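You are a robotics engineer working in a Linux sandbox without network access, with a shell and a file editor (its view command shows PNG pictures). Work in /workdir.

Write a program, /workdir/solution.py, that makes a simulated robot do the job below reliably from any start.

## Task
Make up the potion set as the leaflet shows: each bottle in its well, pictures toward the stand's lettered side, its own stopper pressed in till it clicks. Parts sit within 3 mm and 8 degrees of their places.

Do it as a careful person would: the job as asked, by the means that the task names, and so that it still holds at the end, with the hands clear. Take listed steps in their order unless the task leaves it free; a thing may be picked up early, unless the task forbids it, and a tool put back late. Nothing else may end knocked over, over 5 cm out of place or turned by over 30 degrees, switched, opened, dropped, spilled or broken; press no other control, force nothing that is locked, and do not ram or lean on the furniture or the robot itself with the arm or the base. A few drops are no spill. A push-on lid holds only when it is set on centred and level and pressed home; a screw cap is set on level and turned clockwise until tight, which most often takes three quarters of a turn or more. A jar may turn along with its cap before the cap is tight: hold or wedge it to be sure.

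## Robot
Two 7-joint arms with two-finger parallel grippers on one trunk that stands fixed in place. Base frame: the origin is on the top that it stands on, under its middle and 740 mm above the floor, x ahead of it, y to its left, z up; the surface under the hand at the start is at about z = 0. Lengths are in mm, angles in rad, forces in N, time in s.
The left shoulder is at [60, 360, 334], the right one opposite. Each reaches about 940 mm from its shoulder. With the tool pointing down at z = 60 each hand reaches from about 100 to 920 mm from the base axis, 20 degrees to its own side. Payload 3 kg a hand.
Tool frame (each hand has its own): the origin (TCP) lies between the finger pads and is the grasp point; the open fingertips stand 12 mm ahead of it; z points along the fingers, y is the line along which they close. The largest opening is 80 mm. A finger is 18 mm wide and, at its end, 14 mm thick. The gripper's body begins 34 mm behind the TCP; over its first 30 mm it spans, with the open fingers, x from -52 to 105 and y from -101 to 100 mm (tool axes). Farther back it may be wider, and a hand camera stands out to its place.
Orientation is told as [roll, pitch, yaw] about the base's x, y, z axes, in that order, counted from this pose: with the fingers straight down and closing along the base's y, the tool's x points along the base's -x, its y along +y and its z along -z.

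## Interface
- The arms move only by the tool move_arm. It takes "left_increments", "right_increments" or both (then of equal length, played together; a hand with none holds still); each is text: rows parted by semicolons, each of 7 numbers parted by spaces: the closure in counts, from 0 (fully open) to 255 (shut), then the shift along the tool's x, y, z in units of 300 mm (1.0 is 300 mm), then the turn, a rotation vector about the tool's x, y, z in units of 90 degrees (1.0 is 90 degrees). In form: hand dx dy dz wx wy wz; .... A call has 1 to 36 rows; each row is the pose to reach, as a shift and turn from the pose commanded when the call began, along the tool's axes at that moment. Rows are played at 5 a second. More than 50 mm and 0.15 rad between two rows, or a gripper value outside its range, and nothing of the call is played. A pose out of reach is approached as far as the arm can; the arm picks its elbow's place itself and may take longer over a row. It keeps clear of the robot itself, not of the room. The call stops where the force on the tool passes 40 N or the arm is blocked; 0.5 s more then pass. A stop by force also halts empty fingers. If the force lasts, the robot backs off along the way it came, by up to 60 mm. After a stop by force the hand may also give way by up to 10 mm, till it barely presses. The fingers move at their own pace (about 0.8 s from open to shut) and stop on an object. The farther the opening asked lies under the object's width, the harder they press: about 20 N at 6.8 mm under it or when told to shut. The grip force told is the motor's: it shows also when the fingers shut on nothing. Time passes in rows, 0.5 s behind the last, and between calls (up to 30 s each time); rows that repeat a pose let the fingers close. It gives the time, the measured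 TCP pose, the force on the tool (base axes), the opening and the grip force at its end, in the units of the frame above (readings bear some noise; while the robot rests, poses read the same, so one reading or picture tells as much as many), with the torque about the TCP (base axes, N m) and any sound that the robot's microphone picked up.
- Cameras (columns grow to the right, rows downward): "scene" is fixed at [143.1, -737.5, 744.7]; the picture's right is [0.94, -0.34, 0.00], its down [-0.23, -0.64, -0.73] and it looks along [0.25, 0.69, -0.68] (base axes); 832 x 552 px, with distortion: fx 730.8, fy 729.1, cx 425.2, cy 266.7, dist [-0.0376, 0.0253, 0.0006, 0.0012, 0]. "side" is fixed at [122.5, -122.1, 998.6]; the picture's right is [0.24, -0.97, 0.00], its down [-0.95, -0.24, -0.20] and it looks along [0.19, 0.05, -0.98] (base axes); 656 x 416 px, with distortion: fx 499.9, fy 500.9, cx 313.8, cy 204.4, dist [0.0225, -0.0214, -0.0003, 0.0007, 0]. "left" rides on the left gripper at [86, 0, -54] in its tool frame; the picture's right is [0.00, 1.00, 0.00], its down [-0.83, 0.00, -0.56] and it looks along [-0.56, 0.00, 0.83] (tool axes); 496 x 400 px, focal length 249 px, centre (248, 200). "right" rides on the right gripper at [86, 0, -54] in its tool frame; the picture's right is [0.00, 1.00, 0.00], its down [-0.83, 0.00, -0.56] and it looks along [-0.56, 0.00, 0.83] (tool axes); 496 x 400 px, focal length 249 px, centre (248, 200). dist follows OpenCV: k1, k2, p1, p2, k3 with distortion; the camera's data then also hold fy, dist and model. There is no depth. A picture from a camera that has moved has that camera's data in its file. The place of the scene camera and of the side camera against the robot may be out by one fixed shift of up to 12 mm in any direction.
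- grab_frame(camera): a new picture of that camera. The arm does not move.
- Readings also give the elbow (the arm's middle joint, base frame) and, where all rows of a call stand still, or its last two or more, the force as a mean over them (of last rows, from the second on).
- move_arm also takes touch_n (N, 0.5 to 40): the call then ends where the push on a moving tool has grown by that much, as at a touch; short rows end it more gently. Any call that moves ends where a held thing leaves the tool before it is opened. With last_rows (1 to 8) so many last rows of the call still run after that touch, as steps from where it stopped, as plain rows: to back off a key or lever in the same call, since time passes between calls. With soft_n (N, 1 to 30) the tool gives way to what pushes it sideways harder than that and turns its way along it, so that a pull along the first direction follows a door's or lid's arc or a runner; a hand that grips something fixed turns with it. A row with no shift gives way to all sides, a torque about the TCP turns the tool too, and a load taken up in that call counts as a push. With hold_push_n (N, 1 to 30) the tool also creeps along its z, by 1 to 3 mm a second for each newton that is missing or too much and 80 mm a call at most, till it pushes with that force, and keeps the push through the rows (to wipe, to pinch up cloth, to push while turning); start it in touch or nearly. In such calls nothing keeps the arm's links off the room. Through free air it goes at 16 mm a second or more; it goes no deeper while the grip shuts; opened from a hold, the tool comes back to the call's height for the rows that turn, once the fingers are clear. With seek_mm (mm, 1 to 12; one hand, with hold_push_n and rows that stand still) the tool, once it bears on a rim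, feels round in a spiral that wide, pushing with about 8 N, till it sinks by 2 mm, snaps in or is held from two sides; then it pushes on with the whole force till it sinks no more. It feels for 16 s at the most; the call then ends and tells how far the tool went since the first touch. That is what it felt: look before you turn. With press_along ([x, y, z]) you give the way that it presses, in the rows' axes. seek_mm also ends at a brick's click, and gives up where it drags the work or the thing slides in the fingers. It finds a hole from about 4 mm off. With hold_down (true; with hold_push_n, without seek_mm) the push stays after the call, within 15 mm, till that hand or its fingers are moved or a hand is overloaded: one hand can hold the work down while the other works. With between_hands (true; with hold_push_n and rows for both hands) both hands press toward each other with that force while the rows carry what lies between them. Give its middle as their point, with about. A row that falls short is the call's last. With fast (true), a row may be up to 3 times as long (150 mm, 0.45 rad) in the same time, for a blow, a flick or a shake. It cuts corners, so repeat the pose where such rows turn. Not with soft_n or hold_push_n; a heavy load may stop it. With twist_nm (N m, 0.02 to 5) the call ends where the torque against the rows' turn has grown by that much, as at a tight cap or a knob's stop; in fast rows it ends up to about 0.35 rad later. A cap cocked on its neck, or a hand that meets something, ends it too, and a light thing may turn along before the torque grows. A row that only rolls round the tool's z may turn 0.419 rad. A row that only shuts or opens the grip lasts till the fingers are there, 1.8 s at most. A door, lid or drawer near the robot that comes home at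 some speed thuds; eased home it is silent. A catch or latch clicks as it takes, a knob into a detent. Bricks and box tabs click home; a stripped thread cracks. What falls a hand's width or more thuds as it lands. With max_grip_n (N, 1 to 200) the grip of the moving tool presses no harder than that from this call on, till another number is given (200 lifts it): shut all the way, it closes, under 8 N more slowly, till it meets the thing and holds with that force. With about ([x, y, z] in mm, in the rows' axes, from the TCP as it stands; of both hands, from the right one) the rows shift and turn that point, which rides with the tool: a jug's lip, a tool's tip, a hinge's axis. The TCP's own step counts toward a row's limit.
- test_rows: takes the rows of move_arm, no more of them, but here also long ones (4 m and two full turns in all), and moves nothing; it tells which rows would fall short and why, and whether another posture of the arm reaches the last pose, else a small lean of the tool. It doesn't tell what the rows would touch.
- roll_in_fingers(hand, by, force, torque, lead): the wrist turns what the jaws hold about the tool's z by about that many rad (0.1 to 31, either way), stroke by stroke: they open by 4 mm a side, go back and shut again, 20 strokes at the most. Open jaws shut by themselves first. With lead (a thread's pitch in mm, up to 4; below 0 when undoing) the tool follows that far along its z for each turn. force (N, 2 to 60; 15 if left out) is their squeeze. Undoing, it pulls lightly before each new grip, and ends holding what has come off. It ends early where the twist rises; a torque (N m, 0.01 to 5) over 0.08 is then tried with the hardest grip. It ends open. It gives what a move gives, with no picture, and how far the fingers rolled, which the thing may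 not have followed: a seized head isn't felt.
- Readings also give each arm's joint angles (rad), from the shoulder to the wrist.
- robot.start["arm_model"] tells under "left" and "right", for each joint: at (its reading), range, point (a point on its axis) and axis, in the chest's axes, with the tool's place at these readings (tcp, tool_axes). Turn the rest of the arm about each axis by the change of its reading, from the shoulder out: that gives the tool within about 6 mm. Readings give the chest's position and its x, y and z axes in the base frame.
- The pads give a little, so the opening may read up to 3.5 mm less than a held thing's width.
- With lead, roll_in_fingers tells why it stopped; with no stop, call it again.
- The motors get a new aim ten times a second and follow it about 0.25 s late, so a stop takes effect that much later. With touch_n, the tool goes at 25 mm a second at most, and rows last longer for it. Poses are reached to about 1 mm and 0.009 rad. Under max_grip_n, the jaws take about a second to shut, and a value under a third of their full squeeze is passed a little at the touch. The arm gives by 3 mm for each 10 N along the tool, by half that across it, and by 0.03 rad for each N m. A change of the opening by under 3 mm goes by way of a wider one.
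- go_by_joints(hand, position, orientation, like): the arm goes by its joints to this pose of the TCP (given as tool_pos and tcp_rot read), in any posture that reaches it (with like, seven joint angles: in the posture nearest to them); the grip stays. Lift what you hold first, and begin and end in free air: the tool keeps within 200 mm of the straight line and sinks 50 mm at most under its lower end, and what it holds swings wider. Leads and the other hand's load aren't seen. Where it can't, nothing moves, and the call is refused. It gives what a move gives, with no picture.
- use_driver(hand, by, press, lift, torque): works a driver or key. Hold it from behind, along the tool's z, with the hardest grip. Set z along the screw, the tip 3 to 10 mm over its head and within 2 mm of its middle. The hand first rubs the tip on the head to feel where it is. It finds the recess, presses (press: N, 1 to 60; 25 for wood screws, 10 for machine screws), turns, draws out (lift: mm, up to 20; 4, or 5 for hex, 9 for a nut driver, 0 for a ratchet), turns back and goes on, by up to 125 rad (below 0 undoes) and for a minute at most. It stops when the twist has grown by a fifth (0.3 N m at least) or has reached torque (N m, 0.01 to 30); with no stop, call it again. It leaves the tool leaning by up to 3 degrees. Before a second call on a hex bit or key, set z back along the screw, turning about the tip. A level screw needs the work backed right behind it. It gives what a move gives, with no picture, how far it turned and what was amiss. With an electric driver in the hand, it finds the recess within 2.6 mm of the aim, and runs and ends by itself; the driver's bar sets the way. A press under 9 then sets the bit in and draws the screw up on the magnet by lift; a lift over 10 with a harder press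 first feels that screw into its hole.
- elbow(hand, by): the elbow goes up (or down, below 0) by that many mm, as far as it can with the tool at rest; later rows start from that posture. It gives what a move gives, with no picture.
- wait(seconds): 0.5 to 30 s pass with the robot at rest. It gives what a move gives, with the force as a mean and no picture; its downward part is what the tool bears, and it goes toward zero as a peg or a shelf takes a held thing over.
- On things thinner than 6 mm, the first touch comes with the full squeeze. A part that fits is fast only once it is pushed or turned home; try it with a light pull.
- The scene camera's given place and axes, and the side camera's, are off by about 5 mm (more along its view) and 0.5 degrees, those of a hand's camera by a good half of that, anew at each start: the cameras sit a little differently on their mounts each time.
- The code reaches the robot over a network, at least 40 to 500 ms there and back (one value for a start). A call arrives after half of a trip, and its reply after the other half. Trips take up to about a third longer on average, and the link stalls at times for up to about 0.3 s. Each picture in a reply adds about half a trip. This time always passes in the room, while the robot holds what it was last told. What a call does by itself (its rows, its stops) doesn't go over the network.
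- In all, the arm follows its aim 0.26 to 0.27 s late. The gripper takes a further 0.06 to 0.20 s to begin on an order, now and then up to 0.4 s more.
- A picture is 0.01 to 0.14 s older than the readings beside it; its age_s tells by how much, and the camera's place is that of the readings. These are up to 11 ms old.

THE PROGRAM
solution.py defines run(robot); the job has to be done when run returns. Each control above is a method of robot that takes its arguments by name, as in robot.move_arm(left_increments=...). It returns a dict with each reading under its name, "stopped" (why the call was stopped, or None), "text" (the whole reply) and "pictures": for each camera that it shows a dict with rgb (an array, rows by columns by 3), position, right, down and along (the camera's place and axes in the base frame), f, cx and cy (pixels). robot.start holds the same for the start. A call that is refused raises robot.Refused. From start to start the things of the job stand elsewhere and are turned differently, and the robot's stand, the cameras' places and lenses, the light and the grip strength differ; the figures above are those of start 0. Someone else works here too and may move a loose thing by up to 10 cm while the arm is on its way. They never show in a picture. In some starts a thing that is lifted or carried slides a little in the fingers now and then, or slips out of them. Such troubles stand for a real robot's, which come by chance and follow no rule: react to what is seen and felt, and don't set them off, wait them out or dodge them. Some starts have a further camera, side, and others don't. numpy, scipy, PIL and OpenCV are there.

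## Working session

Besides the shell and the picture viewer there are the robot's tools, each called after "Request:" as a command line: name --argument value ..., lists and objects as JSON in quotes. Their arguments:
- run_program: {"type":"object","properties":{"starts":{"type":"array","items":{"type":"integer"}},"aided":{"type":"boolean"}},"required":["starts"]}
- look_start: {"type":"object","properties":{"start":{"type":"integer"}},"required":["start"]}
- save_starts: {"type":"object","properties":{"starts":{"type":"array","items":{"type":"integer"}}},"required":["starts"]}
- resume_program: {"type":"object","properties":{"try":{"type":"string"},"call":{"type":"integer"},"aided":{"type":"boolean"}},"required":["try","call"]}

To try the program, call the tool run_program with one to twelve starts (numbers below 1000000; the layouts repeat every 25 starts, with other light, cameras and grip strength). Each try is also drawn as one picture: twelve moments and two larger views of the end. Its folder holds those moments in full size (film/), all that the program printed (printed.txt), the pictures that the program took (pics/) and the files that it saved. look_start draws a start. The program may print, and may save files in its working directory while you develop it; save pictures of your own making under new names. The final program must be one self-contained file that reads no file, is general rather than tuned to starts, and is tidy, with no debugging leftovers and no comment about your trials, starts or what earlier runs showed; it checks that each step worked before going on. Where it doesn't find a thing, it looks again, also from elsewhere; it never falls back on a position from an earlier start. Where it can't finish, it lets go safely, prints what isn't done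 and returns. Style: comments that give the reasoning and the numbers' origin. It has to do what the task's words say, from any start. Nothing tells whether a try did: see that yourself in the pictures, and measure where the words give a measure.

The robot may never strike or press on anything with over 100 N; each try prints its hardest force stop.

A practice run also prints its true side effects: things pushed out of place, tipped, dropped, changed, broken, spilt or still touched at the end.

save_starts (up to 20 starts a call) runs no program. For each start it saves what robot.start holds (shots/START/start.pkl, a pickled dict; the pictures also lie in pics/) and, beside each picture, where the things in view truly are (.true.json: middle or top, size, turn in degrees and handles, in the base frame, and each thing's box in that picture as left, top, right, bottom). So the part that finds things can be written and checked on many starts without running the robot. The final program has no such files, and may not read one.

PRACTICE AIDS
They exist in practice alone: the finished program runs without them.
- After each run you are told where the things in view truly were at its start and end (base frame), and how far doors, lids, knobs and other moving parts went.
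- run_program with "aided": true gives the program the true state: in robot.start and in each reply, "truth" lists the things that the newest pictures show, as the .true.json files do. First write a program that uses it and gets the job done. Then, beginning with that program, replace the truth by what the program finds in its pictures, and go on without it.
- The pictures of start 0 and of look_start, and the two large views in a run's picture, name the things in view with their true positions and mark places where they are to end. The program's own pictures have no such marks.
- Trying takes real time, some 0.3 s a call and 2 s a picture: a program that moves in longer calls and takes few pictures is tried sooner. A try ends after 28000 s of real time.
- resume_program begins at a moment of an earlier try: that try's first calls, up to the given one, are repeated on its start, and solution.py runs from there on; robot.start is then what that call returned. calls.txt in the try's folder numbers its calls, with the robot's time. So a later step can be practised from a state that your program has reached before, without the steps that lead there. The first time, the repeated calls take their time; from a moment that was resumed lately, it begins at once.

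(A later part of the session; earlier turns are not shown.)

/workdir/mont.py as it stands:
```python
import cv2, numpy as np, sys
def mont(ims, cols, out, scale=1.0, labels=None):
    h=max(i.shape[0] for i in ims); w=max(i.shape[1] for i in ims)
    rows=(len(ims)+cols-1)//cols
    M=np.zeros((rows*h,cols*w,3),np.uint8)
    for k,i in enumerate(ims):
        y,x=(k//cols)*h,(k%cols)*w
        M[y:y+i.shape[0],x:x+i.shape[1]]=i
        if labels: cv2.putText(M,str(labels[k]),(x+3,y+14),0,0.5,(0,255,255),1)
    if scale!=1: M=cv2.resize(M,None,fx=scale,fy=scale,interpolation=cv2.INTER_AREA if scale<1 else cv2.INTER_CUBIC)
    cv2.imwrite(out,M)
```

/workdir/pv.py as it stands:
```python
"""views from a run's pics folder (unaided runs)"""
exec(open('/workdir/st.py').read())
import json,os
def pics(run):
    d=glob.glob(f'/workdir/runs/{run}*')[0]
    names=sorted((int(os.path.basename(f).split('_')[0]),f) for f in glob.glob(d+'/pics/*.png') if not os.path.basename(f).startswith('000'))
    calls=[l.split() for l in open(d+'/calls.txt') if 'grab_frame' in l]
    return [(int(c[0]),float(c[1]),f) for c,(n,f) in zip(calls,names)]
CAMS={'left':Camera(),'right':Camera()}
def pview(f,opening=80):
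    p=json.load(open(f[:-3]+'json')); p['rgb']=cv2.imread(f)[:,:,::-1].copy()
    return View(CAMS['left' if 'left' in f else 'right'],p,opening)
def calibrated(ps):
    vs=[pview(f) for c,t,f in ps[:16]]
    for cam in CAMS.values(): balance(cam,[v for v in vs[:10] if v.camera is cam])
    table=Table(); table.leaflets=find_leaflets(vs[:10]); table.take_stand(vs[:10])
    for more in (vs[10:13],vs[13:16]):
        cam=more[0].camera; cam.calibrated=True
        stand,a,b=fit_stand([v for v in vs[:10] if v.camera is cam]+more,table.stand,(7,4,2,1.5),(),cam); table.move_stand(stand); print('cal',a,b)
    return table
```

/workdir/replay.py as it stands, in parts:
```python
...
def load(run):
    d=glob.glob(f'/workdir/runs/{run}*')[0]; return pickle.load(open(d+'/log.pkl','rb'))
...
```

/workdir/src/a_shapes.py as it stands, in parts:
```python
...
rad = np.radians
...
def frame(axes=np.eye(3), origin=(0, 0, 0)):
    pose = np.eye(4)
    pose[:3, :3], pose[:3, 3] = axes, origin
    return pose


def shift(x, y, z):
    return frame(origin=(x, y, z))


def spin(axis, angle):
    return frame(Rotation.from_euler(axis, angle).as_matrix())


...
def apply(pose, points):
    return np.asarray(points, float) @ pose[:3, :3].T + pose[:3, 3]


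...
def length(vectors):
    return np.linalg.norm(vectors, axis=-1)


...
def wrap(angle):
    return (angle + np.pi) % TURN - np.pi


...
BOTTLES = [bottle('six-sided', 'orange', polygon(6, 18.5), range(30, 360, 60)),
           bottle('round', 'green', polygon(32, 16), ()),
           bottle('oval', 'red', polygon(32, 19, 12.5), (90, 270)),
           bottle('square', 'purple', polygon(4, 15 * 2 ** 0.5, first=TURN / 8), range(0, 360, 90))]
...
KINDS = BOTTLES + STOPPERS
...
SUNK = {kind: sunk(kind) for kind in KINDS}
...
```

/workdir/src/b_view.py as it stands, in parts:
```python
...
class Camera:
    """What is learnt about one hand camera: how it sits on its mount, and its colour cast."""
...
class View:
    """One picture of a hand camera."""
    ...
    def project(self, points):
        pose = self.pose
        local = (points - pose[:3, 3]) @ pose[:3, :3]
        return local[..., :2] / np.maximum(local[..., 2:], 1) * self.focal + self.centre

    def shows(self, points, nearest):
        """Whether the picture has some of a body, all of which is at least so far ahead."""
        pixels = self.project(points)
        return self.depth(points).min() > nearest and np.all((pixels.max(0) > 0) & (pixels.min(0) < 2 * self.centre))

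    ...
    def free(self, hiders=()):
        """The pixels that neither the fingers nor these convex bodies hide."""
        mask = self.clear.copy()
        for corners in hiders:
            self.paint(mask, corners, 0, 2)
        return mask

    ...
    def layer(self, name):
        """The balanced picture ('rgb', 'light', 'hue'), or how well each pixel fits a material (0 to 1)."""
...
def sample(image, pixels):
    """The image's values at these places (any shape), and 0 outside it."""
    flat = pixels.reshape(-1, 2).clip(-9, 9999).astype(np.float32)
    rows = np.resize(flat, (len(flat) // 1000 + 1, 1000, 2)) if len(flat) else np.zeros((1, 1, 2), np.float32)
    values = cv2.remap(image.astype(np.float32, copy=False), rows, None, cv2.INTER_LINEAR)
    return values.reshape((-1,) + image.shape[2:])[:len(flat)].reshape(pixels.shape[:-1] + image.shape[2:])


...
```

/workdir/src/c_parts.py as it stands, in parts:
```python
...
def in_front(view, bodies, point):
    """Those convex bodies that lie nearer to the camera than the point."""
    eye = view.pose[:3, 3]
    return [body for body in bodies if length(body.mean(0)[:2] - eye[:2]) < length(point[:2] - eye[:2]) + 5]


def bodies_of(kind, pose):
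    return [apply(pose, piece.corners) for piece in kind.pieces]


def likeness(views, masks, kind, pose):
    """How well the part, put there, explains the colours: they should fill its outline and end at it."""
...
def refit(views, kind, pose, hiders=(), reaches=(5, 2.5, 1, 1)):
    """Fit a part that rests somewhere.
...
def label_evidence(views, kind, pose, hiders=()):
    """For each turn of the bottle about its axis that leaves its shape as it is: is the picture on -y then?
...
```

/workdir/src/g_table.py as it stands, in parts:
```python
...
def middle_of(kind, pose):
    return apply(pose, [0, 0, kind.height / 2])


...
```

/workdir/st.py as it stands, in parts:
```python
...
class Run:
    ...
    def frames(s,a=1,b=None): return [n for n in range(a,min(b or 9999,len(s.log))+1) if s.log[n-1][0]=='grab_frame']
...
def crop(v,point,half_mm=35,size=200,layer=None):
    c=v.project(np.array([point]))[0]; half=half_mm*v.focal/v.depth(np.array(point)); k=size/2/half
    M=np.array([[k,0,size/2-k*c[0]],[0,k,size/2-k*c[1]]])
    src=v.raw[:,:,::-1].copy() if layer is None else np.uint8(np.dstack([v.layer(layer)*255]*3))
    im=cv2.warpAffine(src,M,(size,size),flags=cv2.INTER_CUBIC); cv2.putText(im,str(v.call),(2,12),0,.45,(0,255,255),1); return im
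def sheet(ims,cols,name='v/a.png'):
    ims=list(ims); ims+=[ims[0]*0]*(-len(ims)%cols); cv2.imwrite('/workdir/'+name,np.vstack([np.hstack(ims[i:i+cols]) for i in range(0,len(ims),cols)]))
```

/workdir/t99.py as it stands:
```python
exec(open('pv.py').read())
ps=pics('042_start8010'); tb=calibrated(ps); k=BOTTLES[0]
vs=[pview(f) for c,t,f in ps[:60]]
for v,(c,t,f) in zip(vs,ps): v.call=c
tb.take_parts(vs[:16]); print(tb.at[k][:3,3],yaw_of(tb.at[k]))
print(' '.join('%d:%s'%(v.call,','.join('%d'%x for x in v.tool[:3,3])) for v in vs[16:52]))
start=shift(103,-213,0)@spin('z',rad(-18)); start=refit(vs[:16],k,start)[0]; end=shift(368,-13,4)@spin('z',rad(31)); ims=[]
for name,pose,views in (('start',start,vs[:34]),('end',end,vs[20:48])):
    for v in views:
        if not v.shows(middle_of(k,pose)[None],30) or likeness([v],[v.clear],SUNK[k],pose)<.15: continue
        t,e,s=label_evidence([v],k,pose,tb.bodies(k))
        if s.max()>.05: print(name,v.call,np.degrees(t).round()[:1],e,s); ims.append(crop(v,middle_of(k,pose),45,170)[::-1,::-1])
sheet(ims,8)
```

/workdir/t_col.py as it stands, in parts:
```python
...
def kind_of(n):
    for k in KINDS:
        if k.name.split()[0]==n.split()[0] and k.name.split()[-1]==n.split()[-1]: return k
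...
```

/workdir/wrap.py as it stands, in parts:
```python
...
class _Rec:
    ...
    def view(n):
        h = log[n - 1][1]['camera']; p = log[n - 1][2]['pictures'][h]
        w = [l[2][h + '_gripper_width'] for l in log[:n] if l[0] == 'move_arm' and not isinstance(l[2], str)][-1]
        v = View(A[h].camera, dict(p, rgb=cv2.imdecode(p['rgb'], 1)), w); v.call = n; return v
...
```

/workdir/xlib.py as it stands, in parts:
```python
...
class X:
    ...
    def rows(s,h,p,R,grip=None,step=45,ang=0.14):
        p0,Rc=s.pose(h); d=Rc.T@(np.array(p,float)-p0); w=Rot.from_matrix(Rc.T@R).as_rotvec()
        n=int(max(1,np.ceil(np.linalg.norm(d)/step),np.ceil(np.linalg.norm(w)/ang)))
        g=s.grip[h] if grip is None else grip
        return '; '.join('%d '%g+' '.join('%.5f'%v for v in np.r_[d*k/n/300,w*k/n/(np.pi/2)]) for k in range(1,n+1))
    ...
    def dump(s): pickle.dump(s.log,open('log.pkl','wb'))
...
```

```bash
cd /workdir; ls src; cat src/b_*.py
```

```text
a_shapes.py
b_view.py
c_parts.py
d_room.py
e_arm.py
f_plan.py
g_table.py
g_zchoose.py
h_job.py


# ------------------------------------------------------------------ pictures

# The hand camera in the tool frame, as its pictures' data give it.
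HAND_CAMERA = frame(np.array([[0, -0.8268, -0.5625], [1, 0, 0], [0, -0.5625, 0.8268]]), (86.3, 0, -53.8))

# Hue (degrees), its spread and the least saturation of each material, once the
# table is balanced to grey.  Gloss and shade change the saturation, hardly the hue.
HUES = {'orange': (22, 8, 0.52), 'red': (0, 12, 0.38), 'green': (108, 28, 0.3), 'purple': (268, 28, 0.2),
        'cyan': (175, 22, 0.29), 'cork': (31, 8, 0.46), 'stem': (70, 45, 0.4), 'gold': (38, 12, 0.25),
        'wood': (35, 9, 0.26), 'blue': (195, 18, 0.12)}


def ramp(value, zero, one):
    return np.clip((value - zero) / (one - zero), 0, 1)


def hue_step(a, b):
    return (b - a + 180) % 360 - 180


@dataclass
class Camera:
    """What is learnt about one hand camera: how it sits on its mount, and its colour cast."""
    mount: np.ndarray = field(default_factory=frame)
    grey: np.ndarray = field(default_factory=lambda: np.full(3, 170.0))
    calibrated: bool = False


class View:
    """One picture of a hand camera."""

    def __init__(self, camera, picture, opening):
        self.camera = camera
        self.raw = np.asarray(picture['rgb'])
        self.focal = picture['f']
        self.centre = np.array([picture['cx'], picture['cy']]) - 0.5  # as an array index
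        axes = Rotation.from_matrix(np.array([picture['right'], picture['down'], picture['along']]).T)
        self.given = frame(axes.as_matrix(), picture['position'])
        self.tool = self.given @ inverse(HAND_CAMERA)
        self.clear = np.ones(self.raw.shape[:2], np.uint8)
        self.clear[:2] = self.clear[-14:] = self.clear[:, :2] = self.clear[:, -2:] = 0
        for side in (-1, 1):
            finger = [(x * half, side * (opening / 2 + y), z) for x in (-1, 1)
                      for half, thick, z in ((9, 14, 12), (9, 15, -6), (11, 27, -22), (11, 27, -45))
                      for y in (0, thick)]
            self.paint(self.clear, apply(self.tool, finger), 0, 3 if camera.calibrated else 9)
        for corners in BRACKET:
            self.paint(self.clear, corners, 0, 3)

    @property
    def pose(self):
        return self.given @ self.camera.mount

    def depth(self, points):
        pose = self.pose
        return (points - pose[:3, 3]) @ pose[:3, 2]

    def project(self, points):
        pose = self.pose
        local = (points - pose[:3, 3]) @ pose[:3, :3]
        return local[..., :2] / np.maximum(local[..., 2:], 1) * self.focal + self.centre

    def shows(self, points, nearest):
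        """Whether the picture has some of a body, all of which is at least so far ahead."""
        pixels = self.project(points)
        return self.depth(points).min() > nearest and np.all((pixels.max(0) > 0) & (pixels.min(0) < 2 * self.centre))

    def rays(self, pixels):
        local = np.c_[(pixels - self.centre) / self.focal, np.ones(len(pixels))]
        return unit(local) @ self.pose[:3, :3].T

    def paint(self, image, points, value, grow=0):
        """Fill the convex outline of these points, grown by so many pixels."""
        if self.depth(points).min() > 5:
            hull = cv2.convexHull(np.round(self.project(points).clip(-2000, 2000) * 8).astype(np.int32))
            cv2.fillConvexPoly(image, hull, value, shift=3)
            if grow:
                cv2.polylines(image, [hull], True, value, 2 * grow, shift=3)

    def free(self, hiders=()):
        """The pixels that neither the fingers nor these convex bodies hide."""
        mask = self.clear.copy()
        for corners in hiders:
            self.paint(mask, corners, 0, 2)
        return mask

    @lru_cache(maxsize=90)  # a search needs five layers of each of up to 16 pictures, at 1 MB a layer
    def layer(self, name):
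        """The balanced picture ('rgb', 'light', 'hue'), or how well each pixel fits a material (0 to 1)."""
        if name == 'rgb':
            return cv2.GaussianBlur(self.raw / self.camera.grey, (0, 0), 0.6).astype(np.float32)
        rgb = self.layer('rgb')
        hue, purity, top = cv2.split(cv2.cvtColor(rgb, cv2.COLOR_RGB2HSV))
        light, saturation = sum(cv2.split(rgb)) / 3, purity * top / (top + 0.03)
        if name in ('light', 'hue'):
            return light if name == 'light' else hue
        if name in ('white', 'pale', 'whitish'):
            return self.whiteness(name, light, saturation).astype(np.float32)
        if name == 'line':  # thin, golden and lighter than both its sides
            ridge = cv2.morphologyEx(light, cv2.MORPH_TOPHAT, np.ones((7, 7), np.uint8)) / (light + 0.15)
            return cv2.dilate(ramp(ridge, 0.05, 0.3) * self.layer('gold'), np.ones((3, 3), np.uint8))
        own, spread, least = HUES[name.split()[-1]]
        least *= 0.6 if name.startswith('tint') else 1
        off = np.abs(hue_step(own, hue))
        return ramp(off, 1.35 * spread, 0.85 * spread) * ramp(saturation, 0.8 * least, 1.2 * least)

    def whiteness(self, name, light, saturation):
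        """Pale has no colour, and white is also lighter than what lies round it; on a bright mat it is only whitish."""
        channels = np.array(cv2.split(self.raw))
        # What burns out in the picture has no colour cast to take off.
        saturation = np.minimum(saturation, np.where(channels.max(0) > 225, np.ptp(channels, axis=0) / 255, 1))
        around = cv2.medianBlur(np.uint8(np.clip(light * 150, 0, 255)), 41) / 150
        share = {'pale': 0, 'whitish': 0.4, 'white': 1}[name]
        return ramp(saturation, 0.2, 0.12) * (share * ramp(light / (around + 0.02), 1.0, 1.15)
                                              + (1 - share) * ramp(light, 0.25, 0.4))


def sample(image, pixels):
    """The image's values at these places (any shape), and 0 outside it."""
    flat = pixels.reshape(-1, 2).clip(-9, 9999).astype(np.float32)
    rows = np.resize(flat, (len(flat) // 1000 + 1, 1000, 2)) if len(flat) else np.zeros((1, 1, 2), np.float32)
    values = cv2.remap(image.astype(np.float32, copy=False), rows, None, cv2.INTER_LINEAR)
    return values.reshape((-1,) + image.shape[2:])[:len(flat)].reshape(pixels.shape[:-1] + image.shape[2:])


def vote(views, name, points, masks=None):
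    """For each point, the mean fit to a material over the views that show its place, and their number."""
    total, seen = np.zeros(len(points)), np.zeros(len(points))
    for view, mask in zip(views, masks or [view.clear for view in views]):
        pixels = view.project(points)
        shown = sample(mask, pixels) > 0.5
        total += shown * sample(view.layer(name), pixels)
        seen += shown
    return total / np.maximum(seen, 1), seen


def balance(camera, views):
    """Take the bare table between the two arms, where it is lit, as this camera's grey."""
    table = lattice(np.arange(50, 155, 3), np.arange(-230, 230, 3), [0])
    colours = np.vstack([sample(view.raw, view.project(table))[sample(view.clear, view.project(table)) > 0.5]
                         for view in views])
    camera.grey = np.median(colours[colours.sum(1) >= np.median(colours.sum(1))], 0)
    View.layer.cache_clear()


def peak(scores):
    """Where each row has its greatest value, between the samples, and that value."""
    index = 1 + scores[:, 1:-1].argmax(1)
    before, top, after = (scores[np.arange(len(scores)), index + k] for k in (-1, 0, 1))
    return index + np.clip(0.5 * (after - before) / np.maximum(2 * top - before - after, 1e-6), -0.5, 0.5), top


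# ----------------------------------------------------------------- the stand

def well_rims():
    """Points on the middle of the gold line round each well, and a step of 1 mm across the line."""
    points, across = [], []
    for well, kind in zip(WELLS, BOTTLES):
        section = kind.pieces[0].section
        for a, b in zip(section, np.roll(section, -1, 0)):
            out = unit(np.array([b[1] - a[1], a[0] - b[0]]))
            for share in np.linspace(0.12, 0.88, int(length(b - a) / 3)) if length(b - a) > 9 else [0.5]:
                # The line is 2.1 mm wide and begins 0.8 mm outside the bottle.
                points.append([*(a + share * (b - a) + 1.9 * out + well[:2, 3]), STAND_TOP])
                across.append([*out, 0])
    return np.array(points), np.array(across)


RIM_POINTS, RIM_ACROSS = well_rims()
STAND_CORNERS = np.vstack([np.c_[STAND_OUTLINE, np.full(6, z)] for z in (0, STAND_TOP)])


def find_rims(view, mask, stand, reach):
    """Look for the gold lines within reach (mm) of where they should be.

    Gives the number of points that could be seen, and for those found their
    index, their place in the picture and the picture's direction across the line.
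    """
    points, across = apply(stand, RIM_POINTS), RIM_ACROSS @ stand[:3, :3].T
    pixels = view.project(points)
    along = unit(view.project(points + 0.1 * np.cross(across, UP)) - pixels)
    normal = np.c_[along[:, 1], -along[:, 0]]
    scale = np.abs(((view.project(points + across) - pixels) * normal).sum(1))
    index = np.flatnonzero((sample(mask, pixels) > 0.9) & (scale > 0.45) & (view.depth(points) > 30))
    pixels, normal, scale = pixels[index, None], normal[index, None], scale[index, None, None]
    steps = np.linspace(-1, 1, 41)[:, None] * np.maximum(reach * scale, 1.5)
    places = pixels + steps * normal
    light = view.layer('light')

    def lightness(offset):
        return sample(light, places + offset * normal)

    # Gold has black on both sides; the light is level where both its edges have been passed equally far.
    middle, half = lightness(0), 1.07 * scale
    sides = np.maximum(lightness(-half - 1.7), lightness(half + 1.7))
    ridge = (lightness(-half / 2) + middle + lightness(half / 2)) / 3 - sides
    at, height = peak(ridge / (middle + 0.15) * ramp(sample(view.layer('gold'), places), -0.3, 0.5))
    found = pixels[:, 0] + (at[:, None] / 20 - 1) * steps[:, -1] * normal[:, 0]
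    for _ in range(2):
        inner, outer = (sample(light, found + k * np.maximum(half[:, 0], 1) * normal[:, 0]) for k in (-1, 1))
        top = sample(light, found)
        low = [sample(light, found + k * (half[:, 0] + 2) * normal[:, 0]) for k in (-1, 1)]
        share = [(edge - foot) / np.maximum(top - foot, 0.02) for edge, foot in zip((inner, outer), low)]
        found += np.clip(share[1] - share[0], -0.5, 0.5)[:, None] * normal[:, 0]
    good = height > 0.12
    return len(index), index[good], found[good], normal[good, 0]


def fit_stand(views, stand, reaches=(5, 3, 1.5), hiders=(), calibrate=None):
    """Fit the stand's place to its gold lines; gives its pose and how many points agree and could be seen.

    With calibrate, that camera's seat on its mount is fitted too: seen from
    several sides, the lines only stay put if the seat is right.
    """
    masks = [view.free(hiders) for view in views]
    agree = visible = 0
    for reach in reaches:
        sightings = [find_rims(view, mask, stand, reach) for view, mask in zip(views, masks)]
        visible = sum(s[0] for s in sightings)
        if sum(len(s[1]) for s in sightings) < 5:
            return stand, 0, visible

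        def moved(x, start=stand):
            return start @ shift(x[0], x[1], 0) @ spin('z', x[2])

        def misses(x, sightings=sightings):
            if calibrate:
                calibrate.mount = nudge(x[3:])
            gaps = [((view.project(apply(moved(x), RIM_POINTS[index])) - found) * normal).sum(1)
                    for view, (_, index, found, normal) in zip(views, sightings)]
            return np.concatenate(gaps + [x / sizes[:len(x)]])

        # A change by these sizes counts like one pixel, so what the lines leave open stays as it was.
        sizes = np.array([2, 2, 0.01, 10, 10, 10, 0.02, 0.02, 0.02])
        x = np.r_[0, 0, 0, step_between(frame(), calibrate.mount)] if calibrate else np.zeros(3)
        x = least_squares(misses, x, loss='soft_l1', f_scale=0.3, x_scale=sizes[:len(x)], max_nfev=25).x
        gaps = misses(x)[:-len(x)]
        agree = np.sum(np.abs(gaps) < (0.7 if all(view.camera.calibrated for view in views) else 1.8))
        stand = moved(x)
    return stand, agree, visible


def find_stand(views):
    """Search the whole table for the pattern of the four gold lines.  Gives a pose or None."""
    step = 2.5
    xs, ys = np.arange(40, 620, step), np.arange(-560, 360, step)
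    plan = vote(views, 'line', lattice(xs, ys, [STAND_TOP]))[0].reshape(len(xs), len(ys)).astype(np.float32)
    guesses = []
    for yaw in np.arange(0, TURN, rad(3)):
        pattern = np.zeros((101, 101), np.float32)
        for offset, weight in ((0, 1), (-7, -0.5), (7, -0.5)):
            cells = np.round(apply(spin('z', yaw), RIM_POINTS + offset * RIM_ACROSS) / step).astype(int) + 50
            np.add.at(pattern, (cells[:, 0], cells[:, 1]), weight)
        score = cv2.filter2D(plan, -1, cv2.GaussianBlur(pattern, (0, 0), 0.7))
        i, j = np.unravel_index(score.argmax(), score.shape)
        guesses.append((score[i, j], xs[i], ys[j], yaw))
    # The pattern is nearly the same end for end, so both ways round are tried.
    fits = [fit_stand(views, shift(x, y, 0) @ spin('z', yaw + flip), (7, 4, 3))
            for _, x, y, yaw in sorted(guesses)[-3:] for flip in (0, np.pi)]
    stand, agree, visible = max(fits, key=lambda fit: fit[1])
    return stand if agree > max(60, 0.35 * visible) else None
```

```bash
cd /workdir; time python3 t99.py; ls runs/*/log.pkl | sed 's/runs.//; s/.log.pkl//' | tr '\n' ' '; cat replay.py; cat wrap.py
```

```text
cal 901 915
cal 752 754
[ 102.94 -213.2    -0.  ] 41.77515197506198
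86:461,-129,79 88:460,-130,71 90:459,-129,41 92:459,-129,25 95:459,-130,44 99:450,90,56 107:448,88,182 111:503,50,178 115:73,-182,143 119:105,-213,102 121:104,-213,90 123:102,-211,58 125:104,-212,44 128:105,-212,63 132:367,-14,105 134:367,-12,72 136:366,-13,69 141:367,-14,101 145:318,-56,148 149:89,-92,149 159:91,-93,149 170:104,-85,140 176:94,-47,99 178:95,-45,91 180:94,-46,58 182:94,-46,45 185:95,-47,64 189:368,-75,104 191:369,-70,73 193:370,-73,70 198:369,-72,104 202:318,-112,147 212:287,96,101 214:285,93,92 216:284,93,58 218:285,94,44
start 18 [120.] [-0.42 -0.72  0.    0.    0.    0.  ] [0.42 0.72 0.   0.   0.   0.  ]
start 44 [120.] [-0.44 -0.31  0.    0.    0.    0.  ] [0.44 0.31 0.   0.   0.   0.  ]
start 52 [120.] [-0.21  0.    0.    0.    0.   -0.4 ] [0.21 0.   0.   0.   0.   0.4 ]
start 64 [120.] [-0.54 -0.57  0.    0.    0.    0.  ] [0.56 0.57 0.   0.   0.   0.  ]
start 78 [120.] [-0.57  0.    0.    0.    0.   -0.4 ] [0.57 0.   0.   0.   0.   0.41]
start 111 [120.] [-0.21 -0.21  0.    0.    0.    0.  ] [0.21 0.21 0.   0.   0.   0.  ]
start 115 [120.] [ 0.   -0.07  0.74 -0.17  0.    0.  ] [0.   0.07 1.   0.18 0.   0.  ]
start 119 [120.] [-0.95 -0.82  0.    0.    0.    0.  ] [0.95 0.82 0.   0.   0.   0.  ]
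start 121 [120.] [-1.   -0.95  0.    0.    0.    0.  ] [1.   0.97 0.   0.   0.   0.  ]
start 123 [120.] [-0.93 -1.    0.    0.    0.    0.  ] [1. 1. 0. 0. 0. 0.]
start 125 [120.] [-1.   -0.98  0.    0.    0.    0.  ] [1. 1. 0. 0. 0. 0.]
start 128 [120.] [-1. -1.  0.  0.  0.  0.] [1. 1. 0. 0. 0. 0.]
end 134 [120.] [-1.   -0.97  0.    0.    0.    0.  ] [1.   0.97 0.   0.   0.   0.  ]
end 136 [120.] [-0.87 -1.    0.    0.    0.    0.  ] [0.87 1.   0.   0.   0.   0.  ]
end 141 [120.] [-0.93 -0.87  0.    0.    0.    0.  ] [0.93 0.87 0.   0.   0.   0.  ]
end 145 [120.] [ 0.   -0.02 -1.   -0.05  0.    0.  ] [0.   0.02 1.   0.05 0.   0.  ]
end 149 [120.] [ 0.    0.   -0.2  -0.29  0.    0.  ] [0.   0.   0.2  0.29 0.   0.  ]
end 159 [120.] [ 0.    0.   -0.21 -0.25  0.    0.  ] [0.   0.   0.21 0.25 0.   0.  ]
end 202 [120.] [ 0.    0.   -1.   -0.76  0.    0.  ] [0.   0.   1.   0.76 0.   0.  ]
004_start0 005_start0 006_start0 007_start25 008_start1 008_start13 008_start15 008_start16 008_start18 008_start2 008_start21 008_start7 009_start0 010_start0 011_start25 011_start3 011_start9 012_start12 012_start9 013_start0 014_start0 016_start1 016_start2 016_start3 017_start16 017_start18 017_start21 017_start23 017_start9 018_start23 019_start23 020_start16 020_start23 022_start18 022_start23 023_start10 023_start4 023_start5 023_start6 023_start7 023_start8 024_start112 024_start113 024_start114 024_start115 025_start111 025_start120 025_start122 025_start124 025_start125 026_start119 027_start201 027_start202 027_start209 027_start214 027_start216 027_start217 028_start200 028_start201 028_start203 028_start215 028_start218 028_start221 028_start223 030_start1004 030_start1005 030_start1006 030_start1007 030_start1008 030_start1010 030_start1011 030_start1012 030_start1013 030_start1019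 030_start1020 030_start1022 031_start2001 031_start2002 031_start2003 031_start2008 031_start2009 031_start2014 031_start2015 031_start2016 031_start2017 031_start2018 031_start2021 031_start2024 032_start3000 032_start3004 032_start3006 032_start3011 032_start3012 032_start3017 032_start3018 032_start3019 032_start3022 032_start3023 033_start4000 033_start4001 033_start4002 033_start4003 033_start4004 033_start4005 033_start4006 033_start4008 033_start4009 033_start4010 033_start4011 034_start4012 034_start4013 034_start4014 034_start4015 034_start4016 034_start4017 034_start4018 034_start4019 034_start4021 034_start4022 034_start4023 040_start7013 041_start6008 041_start7007 041_start7021 """Re-run the job offline on a recorded try: python3 replay.py RUN [stop_at_call]; leaves `job`, `LOG`."""
import sys
exec(open('/workdir/dev.py').read())
def unpack(rep):
    rep=dict(rep); rep['pictures']={c:dict(p,rgb=cv2.imdecode(p['rgb'],1)) for c,p in rep['pictures'].items()}; return rep
def load(run):
    d=glob.glob(f'/workdir/runs/{run}*')[0]; return pickle.load(open(d+'/log.pkl','rb'))
class Stop(BaseException): pass
class Fake:
    class Refused(Exception): pass
    def __init__(s,run,stop=None): s.start,s.log=load(run); s.n=0; s.stop=stop or len(s.log)
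    def __getattr__(s,name):
        def call(**kw):
            if s.n>=s.stop: raise Stop
            n,k,rep=s.log[s.n]
            if n!=name: print('diverged at',s.n,n,name); raise Stop
            s.n+=1
            if isinstance(rep,str): raise s.Refused(rep)
            return unpack(rep)
        return call
def replay(name,stop=None):
    global job
    old=Job.__init__
    def init(s,r):
        global job; job=s; old(s,r)
    Job.__init__=init
    f=Fake(name,stop)
    try: run(f)
    except Stop: pass
    Job.__init__=old
    return f
def view_at(f,n,cams=None):
    "picture of call number n (as in the trace)"
    name,kw,rep=f.log[n-1]; h=kw['camera']; rep=unpack(rep)
    cam=cams[h] if cams else [a for a in job.arms if a.side==h][0].camera
    w=[l[2][h+'_gripper_width'] for l in f.log[:n] if l[0]=='move_arm' and not isinstance(l[2],str)][-1]
    return View(cam,rep['pictures'][h],w)
def truth_at(f,n,name):
    for l in f.log[:n][::-1]:
        for t in (l[2].get('truth') or [] if not isinstance(l[2],str) else []):
            if name in t['name']: return t


# ===== development wrapper (not part of the final program) =====
import pickle, time, traceback, sys
np.set_printoptions(precision=2, suppress=True, linewidth=220)
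_LOG, _TRACE = [], []
def _t(*a): _TRACE.append('[%d] ' % len(_LOG) + ' '.join(str(x) for x in a))
def _p(P): return '%s yaw %.1f tilt %.1f' % (P[:3, 3], np.degrees(heading(P[:, 0])), np.degrees(tilt_of(P))) if P is not None else None
class _Rec:
    def __init__(s, r): s.r, s.start, s.Refused = r, r.start, r.Refused
    def __getattr__(s, name):
        def call(**kw):
            try: rep = getattr(s.r, name)(**kw)
            except s.Refused as e:
                _LOG.append((name, kw, str(e))); _t('REFUSED', name, e); raise
            keep = dict(rep)
            keep['pictures'] = {c: dict(p, rgb=cv2.imencode('.png', np.asarray(p['rgb']))[1]) for c, p in rep.get('pictures', {}).items()}
            _LOG.append((name, kw, keep))
            if name == 'move_arm':
                h = [k for k in kw if 'incr' in k][0].split('_')[0]
                extra = [l for l in rep['text'].split('\n') if not l.startswith(('left_', 'right_', 'chest', 't:')) and 'joints allow' not in l]
                _t('  move', h, kw[h + '_increments'].count(';') + 1, {k: v for k, v in kw.items() if 'incr' not in k}, 't', rep['t'], rep[h + '_tool_pos'], rep[h + '_tcp_rot'], 'F', rep[h + '_wrist_force'], 'w', rep[h + '_gripper_width'], rep[h + '_grip_force'], 'elb', round(rep[h + '_elbow'][2]), 'j3', rep[h + '_joint angles'][2], extra or '')
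            elif name == 'go_by_joints': _t('  joints', np.array(kw['like']), rep[kw['hand'] + '_joint angles'], 't', rep['t'], rep['stopped'])
            elif name == 'test_rows' and 'fall short' in rep['text']: _t('  test', rep['text'][:300].replace('\n', ' '))
            return rep
        return call
def _spy(owner, name, show):
    old = owner[name] if isinstance(owner, dict) else getattr(owner, name)
    def new(*a, **k):
        r = old(*a, **k); m = show(r, *a, **k)
        if m: _t(name, m)
        return r
    owner.__setitem__(name, new) if isinstance(owner, dict) else setattr(owner, name, new)
def _enter(owner, name):
    old = getattr(owner, name)
    def new(s, *a, **k):
        _t('>>', name, *[getattr(x, 'name', getattr(x, 'side', '')) for x in a]); return old(s, *a, **k)
    setattr(owner, name, new)
_G = globals()
_spy(_G, 'fit_stand', lambda r, v, *a, **k: '%d views %s agree %d of %d' % (len(v), _p(r[0]), r[1], r[2]) if sys._getframe(2).f_code.co_name not in ('find_stand', '<listcomp>') else None)
_spy(_G, 'search_part', lambda r, v, kind, *a, **k: '%s %s score %.2f' % (kind.name, _p(r[0]), r[1]))
_spy(_G, 'search_propped', lambda r, v, kind, *a, **k: '%s %s score %.2f' % (kind.name, _p(r[0]), r[1]))
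_spy(_G, 'search_well', lambda r, v, kind, *a, **k: '%s %s score %.2f' % (kind.name, _p(r[0]), r[1]) if r[1] > 0.1 else None)
_spy(_G, 'fit_part', lambda r, v, kind, *a, **k: '%s %s%s support %.2f' % (kind.name, 'HELD ' if k.get('held') else '', _p(r[0]), r[1]) if len(v) < 2 and not k.get('held') else None)
_spy(_G, 'likeness', lambda r, v, *a: '%.2f' % r if sys._getframe(2).f_code.co_name not in ('search_part', '<genexpr>', '<listcomp>', 'best_of', 'climb', 'fit_held') else None)
_spy(_G, 'label_evidence', lambda r, v, kind, *a: '%s best %.0f ev %.2f seen %.2f %s' % (kind.name, np.degrees(r[0][r[1].argmax()]), r[1].max(), r[2][r[1].argmax()], (r[1], r[2]) if kind.flats else ''))
_spy(Job, 'approach', lambda r, s, kind, *a: '%s %s cost %.1f final %s width %s height %s lean %.0f goal %s' % (kind.name, r.arm.side, r.cost, r.final, r.grasp.width, round(r.grasp.tool[2, 3]), np.degrees(np.arcsin(r.grasp.tool[2, 0])), _p(r.goal)))
def _true(job, view):
    for t in _LOG[-1][2].get('truth') or []:
        n = t['name'].split()
        if n[0] == job.load.name.split()[0] and n[-1] == job.load.name.split()[-1]:
            mid = apply(view.tool @ job.held, [0, 0, job.load.height / 2])
            return 'TRUE-belief mid(base) %s %s' % (np.array(t['centre']) - mid, {k: v for k, v in t.items() if k in ('yaw', 'tilt')})
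    return ''
_spy(Job, 'in_hand', lambda r, s, view, *a: 'belief %s %s moved %.1f' % (_p(s.held), _true(s, view), r))
_spy(Job, 'inspect', lambda r, s, kind: '%s %s off %.1f' % (kind.name, _p(s.table.at[kind]), np.degrees(length(turn_between(s.table.at[kind], s.table.stand)))))
_spy(Arm, 'slide', lambda r, s, goal, *a, **k: 'to %s miss %s' % (goal[:3, 3], (s.pose[:3, 3] - goal[:3, 3])))
_spy(Arm, 'look', lambda r, s: '%s tool %s cam-reading %s' % (s.side, r.tool[:3, 3], r.tool[:3, 3] - s.pose[:3, 3]))
_spy(Job, 'has_swung', lambda r, *a: 'YES' if r else None)
for _n in ('survey', 'calibrate', 'find_label', 'take', 'place', 'find', 'back_off', 'inspect', 'set_down', 'press', 'insert'):
    if hasattr(Job, _n): _enter(Job, _n)
_oinit = Setback.__init__
def _sinit(s, *a): _oinit(s, *a); _t('SETBACK', *a)
Setback.__init__ = _sinit
_STATES = {}
_olook = Arm.look
def _look(s):
    v = _olook(s); v.call = len(_LOG); return v
Arm.look = _look
_obring = Job.bring
def _bring(job, kind, *a, **kw):
    tb = job.table
    _STATES[len(_LOG)] = dict(stand=tb.stand, at={k.name: p for k, p in tb.at.items()}, sure=[k.name for k in tb.sure], seated=[k.name for k in tb.seated], leaflets=tb.leaflets, clutter=tb.clutter,
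        cams={a.side: (a.camera.mount, a.camera.grey, a.camera.calibrated) for a in job.arms}, arm=job.arm.side, shown={k.name: [v.call for v in vs] for k, vs in tb.shown.items()})
    _t('== bring', kind.name, kw)
    return _obring(job, kind, *a, **kw)
Job.bring = _bring
def _resume(robot):
    import glob
    name, call = open('/workdir/resume.txt').read().split(); call = int(call)
    d = glob.glob('/workdir/runs/%s*' % name)[0]
    start, log = pickle.load(open(d + '/log.pkl', 'rb')); st = pickle.load(open(d + '/states.pkl', 'rb'))[call]
    _LOG.extend(log[:call]); now = robot.start; robot.start = dict(start, **now)
    job = Job(robot); tb = job.table; K = {k.name: k for k in KINDS}; A = {a.side: a for a in job.arms}
    for h, (m, g, c) in st['cams'].items():
        A[h].camera.mount, A[h].camera.grey, A[h].camera.calibrated = (nudge(m) if m.ndim == 1 else m), g, c; A[h].order = min(80, A[h].opening + 0.4)
    def view(n):
        h = log[n - 1][1]['camera']; p = log[n - 1][2]['pictures'][h]
        w = [l[2][h + '_gripper_width'] for l in log[:n] if l[0] == 'move_arm' and not isinstance(l[2], str)][-1]
        v = View(A[h].camera, dict(p, rgb=cv2.imdecode(p['rgb'], 1)), w); v.call = n; return v
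    V = {n: view(n) for n in set(sum(st['shown'].values(), []))}
    tb.stand, tb.leaflets, tb.clutter = st['stand'], st['leaflets'], st['clutter']
    tb.at = {K[n]: p for n, p in st['at'].items()}; tb.sure = {K[n] for n in st['sure']}; tb.seated = {K[n] for n in st['seated']}
    tb.shown = {K[n]: [V[c] for c in cs] for n, cs in st['shown'].items()}; job.arm = A[st['arm']]
    job.lost = False
    job.work(); job.finish()
_run = run
def run(robot):
    t0 = time.time()
    rec = _Rec(robot)
    try: (_resume if robot.start['t'] > 1 else _run)(rec)
    except Exception: print(traceback.format_exc()[-300:]); _t(traceback.format_exc())
    start = dict(rec.start, pictures={}); pickle.dump(_STATES, open('states.pkl', 'wb'))
    pickle.dump((start, _LOG), open('log.pkl', 'wb')); open('trace.txt', 'w').write('\n'.join(_TRACE) + '\n')
real	0m32.407s
user	0m32.066s
sys	0m0.553s
```

```bash
cd /workdir; cat > t100.py <<'E'
exec(open('pv.py').read())
ps=pics('042_start8010'); tb=calibrated(ps); k=BOTTLES[0]
vs={c:pview(f) for c,t,f in ps[:60]}
for c,v in vs.items(): v.call=c
start=shift(103,-213,0)@spin('z',rad(-18)); start=refit(list(vs.values())[:16],k,start)[0]
v=vs[115]; print(v.camera.grey)
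start=refit([v],k,start)[0]
t,e,s=label_evidence([v],k,start); print(e,s)
P=start@spin('z',t[e.argmax()])
front=k.pieces[0].section; print(front, k.pieces[0].profile)
y=front[:,1].min()
for z in range(4,56,4):
    px=v.project(apply(P,np.array([[x,y,z] for x in (-5,0,5)])))
    print(z, sample(v.raw,px).round(), sample(v.layer('hue'),px).round(1)) if 0 else print(z, ' '.join(str(r) for r in sample(v.raw,px).round().astype(int)), sample(v.layer('hue'),px).round(1))
cv2.imwrite('v/a.png',cv2.resize(v.raw[:,:,::-1],None,fx=2,fy=2,interpolation=cv2.INTER_CUBIC))
E
python3 t100.py; ls runs/042_start8010; ls shots | head -40 | tr '\n' ' '; ls shots/0 shots/0/pics; cat dev.py
```

```text
cal 901 915
cal 752 754
[184.53 168.56 159.26]
[ 0.   -0.05  0.71 -0.2   0.    0.  ] [0.   0.05 1.   0.2  0.   0.  ]
[[ 18.5    0.  ]
 [  9.25  16.02]
 [ -9.25  16.02]
 [-18.5    0.  ]
 [ -9.25 -16.02]
 [  9.25 -16.02]] [(0, 0.88), (1.9, 1), (47.5, 1), (51, 0.94), (54.5, 0.8)]
4 [67 36 21] [68 37 22] [66 36 24] [20.1 20.5 18. ]
8 [82 38 17] [81 38 16] [80 37 17] [20.7 21.8 21.5]
12 [94 42 17] [92 42 17] [90 39 14] [21.1 21.6 21.8]
16 [103  45  16] [102  45  15] [102  44  12] [22.2 22.7 22.9]
20 [110  47  11] [110  46  10] [109  45   7] [23.6 23.9 24.5]
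24 [120  50   7] [118  48   5] [118  49   5] [24.9 25.1 25.4]
28 [123  51   4] [124  51   3] [121  50   3] [25.8 25.9 26. ]
32 [128  53   4] [128  54   3] [127  53   3] [25.9 26.4 26.5]
36 [138  57   5] [138  56   4] [136  56   5] [25.9 25.8 25.7]
40 [145  61  12] [144  60  10] [142  60  11] [24.2 24.4 24.2]
44 [153  72  32] [152  70  30] [153  70  31] [21.5 21.3 21.1]
48 [160  74  30] [159  73  28] [158  71  27] [22.1 22.4 22.1]
52 [189  81   8] [189  83   8] [186  81   6] [26.5 27.1 27.1]
calls.txt
film
film.png
pics
printed.txt
solution.py
0 1 10 11 12 13 14 15 16 17 18 19 2 20 21 22 23 24 3 4 5 6 7 7013 8 9 shots/0:
pics
start.pkl

shots/0/pics:
000_left.json
000_left.png
000_left.true.json
000_right.json
000_right.png
000_right.true.json
000_scene.json
000_scene.png
000_scene.true.json
000_side.json
000_side.png
000_side.true.json
import glob,pickle,time,os
for _f in sorted(glob.glob('/workdir/src/[a-z]_*.py')): exec(compile(open(_f).read(),_f,'exec'))
from mont import mont
np.set_printoptions(precision=2,suppress=True,linewidth=200)
def kind_of(n):
    for k in KINDS:
        if k.name.split()[0]==n.split()[0] and k.name.split()[-1]==n.split()[-1]: return k
def load8(run):
    L=pickle.load(open(f'{run}/log.pkl','rb')); C={'left':Camera(),'right':Camera()}
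    V=[(l[0],l[1],View(C[l[1]],l[2],l[3][l[1]+'_gripper_width'])) for l in L if l[1] in C]
    for h in C:
        vs=[v for t,c,v in V if c==h and t=='survey']
        if vs: balance(C[h],vs)
    T={}
    for l in L:
        for t in l[4] or []: T[t['name'] if t['name']!='leaflet' else 'leaflet%d'%(t['centre'][1]>100)]=t
    return C,V,T
def yaw_of(P): return np.degrees(heading(P[:,0]))
def calibrated8(run):
    f=f'v/cal_{os.path.basename(run)}.pkl'
    C,V,T=load8(run)
    if not os.path.exists(f):
        t=T['potion stand']; S=shift(*t['centre'][:2],0)@spin('z',rad(t['yaw']))
        for h in C:
            vs=[v for g,c,v in V if c==h and np.linalg.norm(v.pose[:3,3]-S[:3,3])<450]
            if vs: S=fit_stand(vs,S,(7,4,2,1.5),calibrate=C[h])[0]
        pickle.dump((S,{h:C[h].mount for h in C}),open(f,'wb'))
    S,M=pickle.load(open(f,'rb'))
    for h in C: C[h].mount=M[h]; C[h].calibrated=True
    return C,V,T,S
def draw(view,kind,pose,size=220,reach=1,half=None,edges=True):
    c=view.project(apply(pose,[[0,0,kind.height/2]]))[0]; half=half or kind.height*.62*view.focal/view.depth(apply(pose,[0,0,kind.height/2])); k=size/2/half
    M=np.array([[-k,0,size/2+k*c[0]],[0,-k,size/2+k*c[1]]])
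    im=cv2.warpAffine(view.raw[:,:,::-1].copy(),M,(size,size),flags=cv2.INTER_CUBIC)
    P,N,_=outline(view,kind,pose)
    for p in view.project(apply(pose,P))@M[:,:2].T+M[:,2]: cv2.circle(im,tuple(np.round(p*8).astype(int)),8,(255,255,0),-1,shift=3)
    if edges:
        P,F,N,W=find_edges(view,view.clear,kind,pose,reach)
        for p,w in zip(F@M[:,:2].T+M[:,2],W):
            if w>.3: cv2.circle(im,tuple(np.round(p*8).astype(int)),8,(255,0,255),-1,shift=3)
    return im
```

View /workdir/v/a.png

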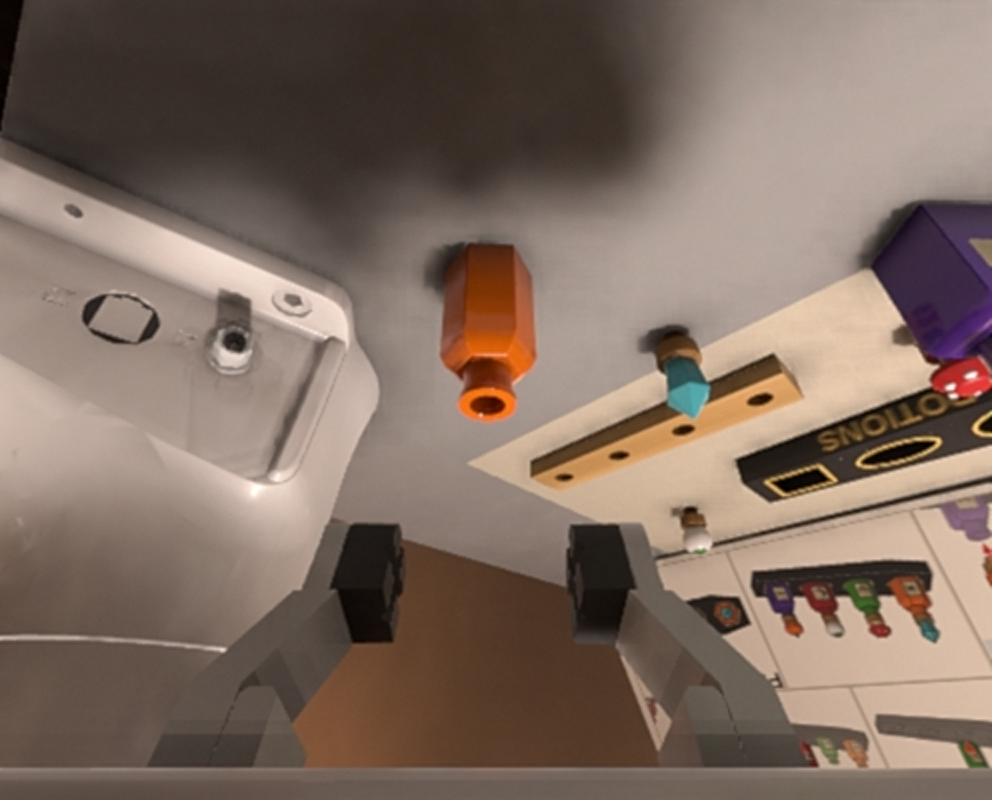

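```bash
cd /workdir; python3 - <<'E'
import json
print(json.load(open('shots/10/pics/000_scene.true.json')).__class__)
d=json.load(open('shots/10/pics/000_scene.true.json'))
print([t for t in (d if isinstance(d,list) else d['things']) if 'six' in t['name']])
E
sed -n 1,200p src/a_shapes.py | grep -n "flats\|turns\|Kind(" 
```

```text
<class 'dict'>
[{'name': 'six-sided potion bottle', 'centre': [103.0, -213.0, 35.0], 'size': [37.0, 32.0, 70.0], 'yaw': -18.0, 'tilt': 0, 'foot_top_z': [0.0, 70.0], 'box': [526, 351, 550, 387]}]
130:    flats: tuple = ()  # directions in which a bottle has faces for the pads
137:        self.turns = bool(self.flats) or self.colour == 'cyan'  # whether its outline shows a turn about its axis
143:def bottle(name, colour, section, flats):
144:    return Kind(name + ' bottle', colour,
148:                25, tuple(rad(flats)), (rad(90),))
152:    return Kind(name + ' stopper', colour,
```

```bash
cd /workdir; cat > t101.py <<'E'
"""collect views of standing bottles with known label direction"""
exec(open('pv.py').read())
import gc
def truth0(n,kind):
    for cam in ('scene','side','left','right'):
        f=f'shots/{n%25}/pics/000_{cam}.true.json'
        if os.path.exists(f):
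            for t in json.load(open(f))['things']:
                if kind_of(t['name']) is kind: return shift(*t['centre'][:2],0)@spin('z',rad(t['yaw']))
part=int(sys.argv[1]); out=[]
dirs=[os.path.dirname(f) for f in sorted(glob.glob('runs/*/log.pkl')) if int(f[5:8])>=27 and int(f[5:8])!=40]
for d in dirs[part::2]:
    try: r=Run(os.path.basename(d))
    except Exception as e: print(d,e); continue
    n=int(d.split('start')[1]); calls=sorted(r.states); K={k.name:k for k in KINDS}; cnt=0
    for kind in BOTTLES:
        P0=truth0(n,kind)
        if P0 is None: continue
        for c in r.frames():
            st=r.states[max([k for k in calls if k<=c] or [calls[0]])]
            if kind.name not in st['at']: continue
            at=st['at'][kind.name]; nxt=r.states[min([k for k in calls if k>=c] or [calls[-1]])]
            tries=[]
            if kind.name in nxt['seated']: tries.append((nxt['at'][kind.name],SUNK[kind],'end'))
            if kind.name not in st['seated'] and length((at-P0)[:3,3])<5: tries.append((shift(*at[:3,3])@frame(P0[:3,:3]),kind,'start'))
            for pose,shape,tag in tries:
                h=r.log[c-1][1]['camera']; p=r.log[c-1][2]['pictures'][h]
                if length(np.array(p['position'])-pose[:3,3])>520: continue
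                v=r.view(c)
                if not v.shows(middle_of(kind,pose)[None],30): continue
                hid=[b for nm,q in st['at'].items() if nm!=kind.name for b in bodies_of(K[nm],q)]
                pose,sup=refit([v],shape,pose,hid)
                if sup<.45 or likeness([v],[v.free(in_front(v,hid,pose[:3,3]))],shape,pose)<.25: continue
                px=v.project(apply(pose,kind.corners)); lo=np.maximum(px.min(0).astype(int)-8,0); hi=px.max(0).astype(int)+9
                raw=np.zeros_like(v.raw); raw[lo[1]:hi[1],lo[0]:hi[0]]=v.raw[lo[1]:hi[1],lo[0]:hi[0]]
                w=([l[2][h+'_gripper_width'] for l in r.log[:c] if l[0]=='move_arm' and not isinstance(l[2],str)] or [80])[-1]
                out.append((os.path.basename(d),c,tag,kind.name,pose,dict(p,rgb=cv2.imencode('.png',raw)[1]),w,(v.camera.mount,v.camera.grey),{nm:q for nm,q in st['at'].items() if nm!=kind.name})); cnt+=1
    print(d,cnt,flush=True); View.layer.cache_clear(); del r; gc.collect()
pickle.dump(out,open(f'v/labels{part}.pkl','wb'))
E
(time timeout 560 python3 t101.py 0 > v/l0.txt 2>&1) 2>&1 | grep real & (timeout 560 python3 t101.py 1 > v/l1.txt 2>&1); wait; tail -3 v/l0.txt v/l1.txt; ls -la v/labels*
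```

```text
real	7m16.638s
-rw-r--r-- 1 agent agent 109508764 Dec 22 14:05 v/labels0.pkl
-rw-r--r-- 1 agent agent 103685043 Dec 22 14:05 v/labels1.pkltail: option used in invalid context -- 3
```

```bash
cd /workdir; cat > lab.py <<'E'
exec(open('pv.py').read())
K={k.name:k for k in KINDS}
DATA=pickle.load(open('v/labels0.pkl','rb'))+pickle.load(open('v/labels1.pkl','rb'))
def item(row):
    run,c,tag,name,pose,p,w,(m,g),others=row
    v=View(Camera(m,g,True),dict(p,rgb=cv2.imdecode(p['rgb'],1)),w); v.call=c
    return v,K[name],pose,[b for nm,q in others.items() for b in bodies_of(K[nm],q)]
E
cat > t102.py <<'E'
exec(open('lab.py').read())
from collections import Counter
print(len(DATA),Counter((r[3],r[2]) for r in DATA),len({r[0] for r in DATA}))
part=int(sys.argv[1]); rows=[]
for i,row in list(enumerate(DATA))[part::2]:
    v,k,pose,hid=item(row)
    t,e,s=label_evidence([v],k,pose,hid)
    rows.append((i,t,e,s))
pickle.dump(rows,open(f'v/ev{sys.argv[2]}_{part}.pkl','wb'))
E
time (python3 t102.py 0 old & python3 t102.py 1 old >/dev/null; wait)
```

```text
11746 Counter({('six-sided bottle', 'end'): 2021, ('round bottle', 'end'): 1884, ('square bottle', 'start'): 1670, ('oval bottle', 'end'): 1550, ('oval bottle', 'start'): 1485, ('round bottle', 'start'): 1205, ('square bottle', 'end'): 973, ('six-sided bottle', 'start'): 958}) 72
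real	1m3.066s
user	2m3.660s
sys	0m1.177s
```

```bash
cd /workdir; cat > t103.py <<'E'
exec(open('lab.py').read())
tag=sys.argv[1]
rows=sorted(pickle.load(open(f'v/ev{tag}_0.pkl','rb'))+pickle.load(open(f'v/ev{tag}_1.pkl','rb')),key=lambda r:r[0])
bins=[-1.01,-.8,-.6,-.4,-.2,0,.2,.4,.6,.8,1.01]; bad=[]
for k in BOTTLES:
    L,P=[],[]
    for i,t,e,s in rows:
        if DATA[i][3]!=k.name: continue
        for j in (range(len(t)) if k.flats else range(0,360,30)):
            if s[j]>.4:
                is_l=abs(wrap(t[j]))<.05
                if is_l: L.append(e[j]/s[j])
                elif abs(wrap(t[j]))>1: P.append(e[j]/s[j])
                else: continue
                if (is_l and e[j]/s[j]<.2) or (not is_l and e[j]/s[j]>-.3): bad.append((k.name,is_l,i,round(e[j]/s[j],2),round(s[j],2),round(np.degrees(t[j]))))
    print(k.name,'label',np.histogram(L,bins)[0],'plain',np.histogram(P,bins)[0])
print(len(bad)); ims=[]
for b in bad[:48]:
    v,k,pose,hid=item(DATA[b[2]]); im=crop(v,middle_of(k,pose),45,150)[::-1,::-1].copy()
    cv2.putText(im,'%d %s %.2f %d'%(b[2],'L' if b[1] else 'P',b[3],b[5]),(2,12),0,.42,(0,255,255),1); ims.append(im)
if ims: sheet(ims,8)
E
python3 t103.py old
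```

```text
six-sided bottle label [  0   0   0   1   0   2  14  54  96 330] plain [2357   23    6    4    2    1    0    0    1    0]
round bottle label [  0   0   0   0   0   1   2  39 106 452] plain [3781   20    3    0    0    0    0    0    0    0]
oval bottle label [  0   0   0   0   1   1   0   0   3 575] plain [293   0   1   0   0   0   0   0   0   0]
square bottle label [  0   0   0   0   0   0   0   1   3 531] plain [988  11   4   1   1   1   2   0   0   0]
18
```

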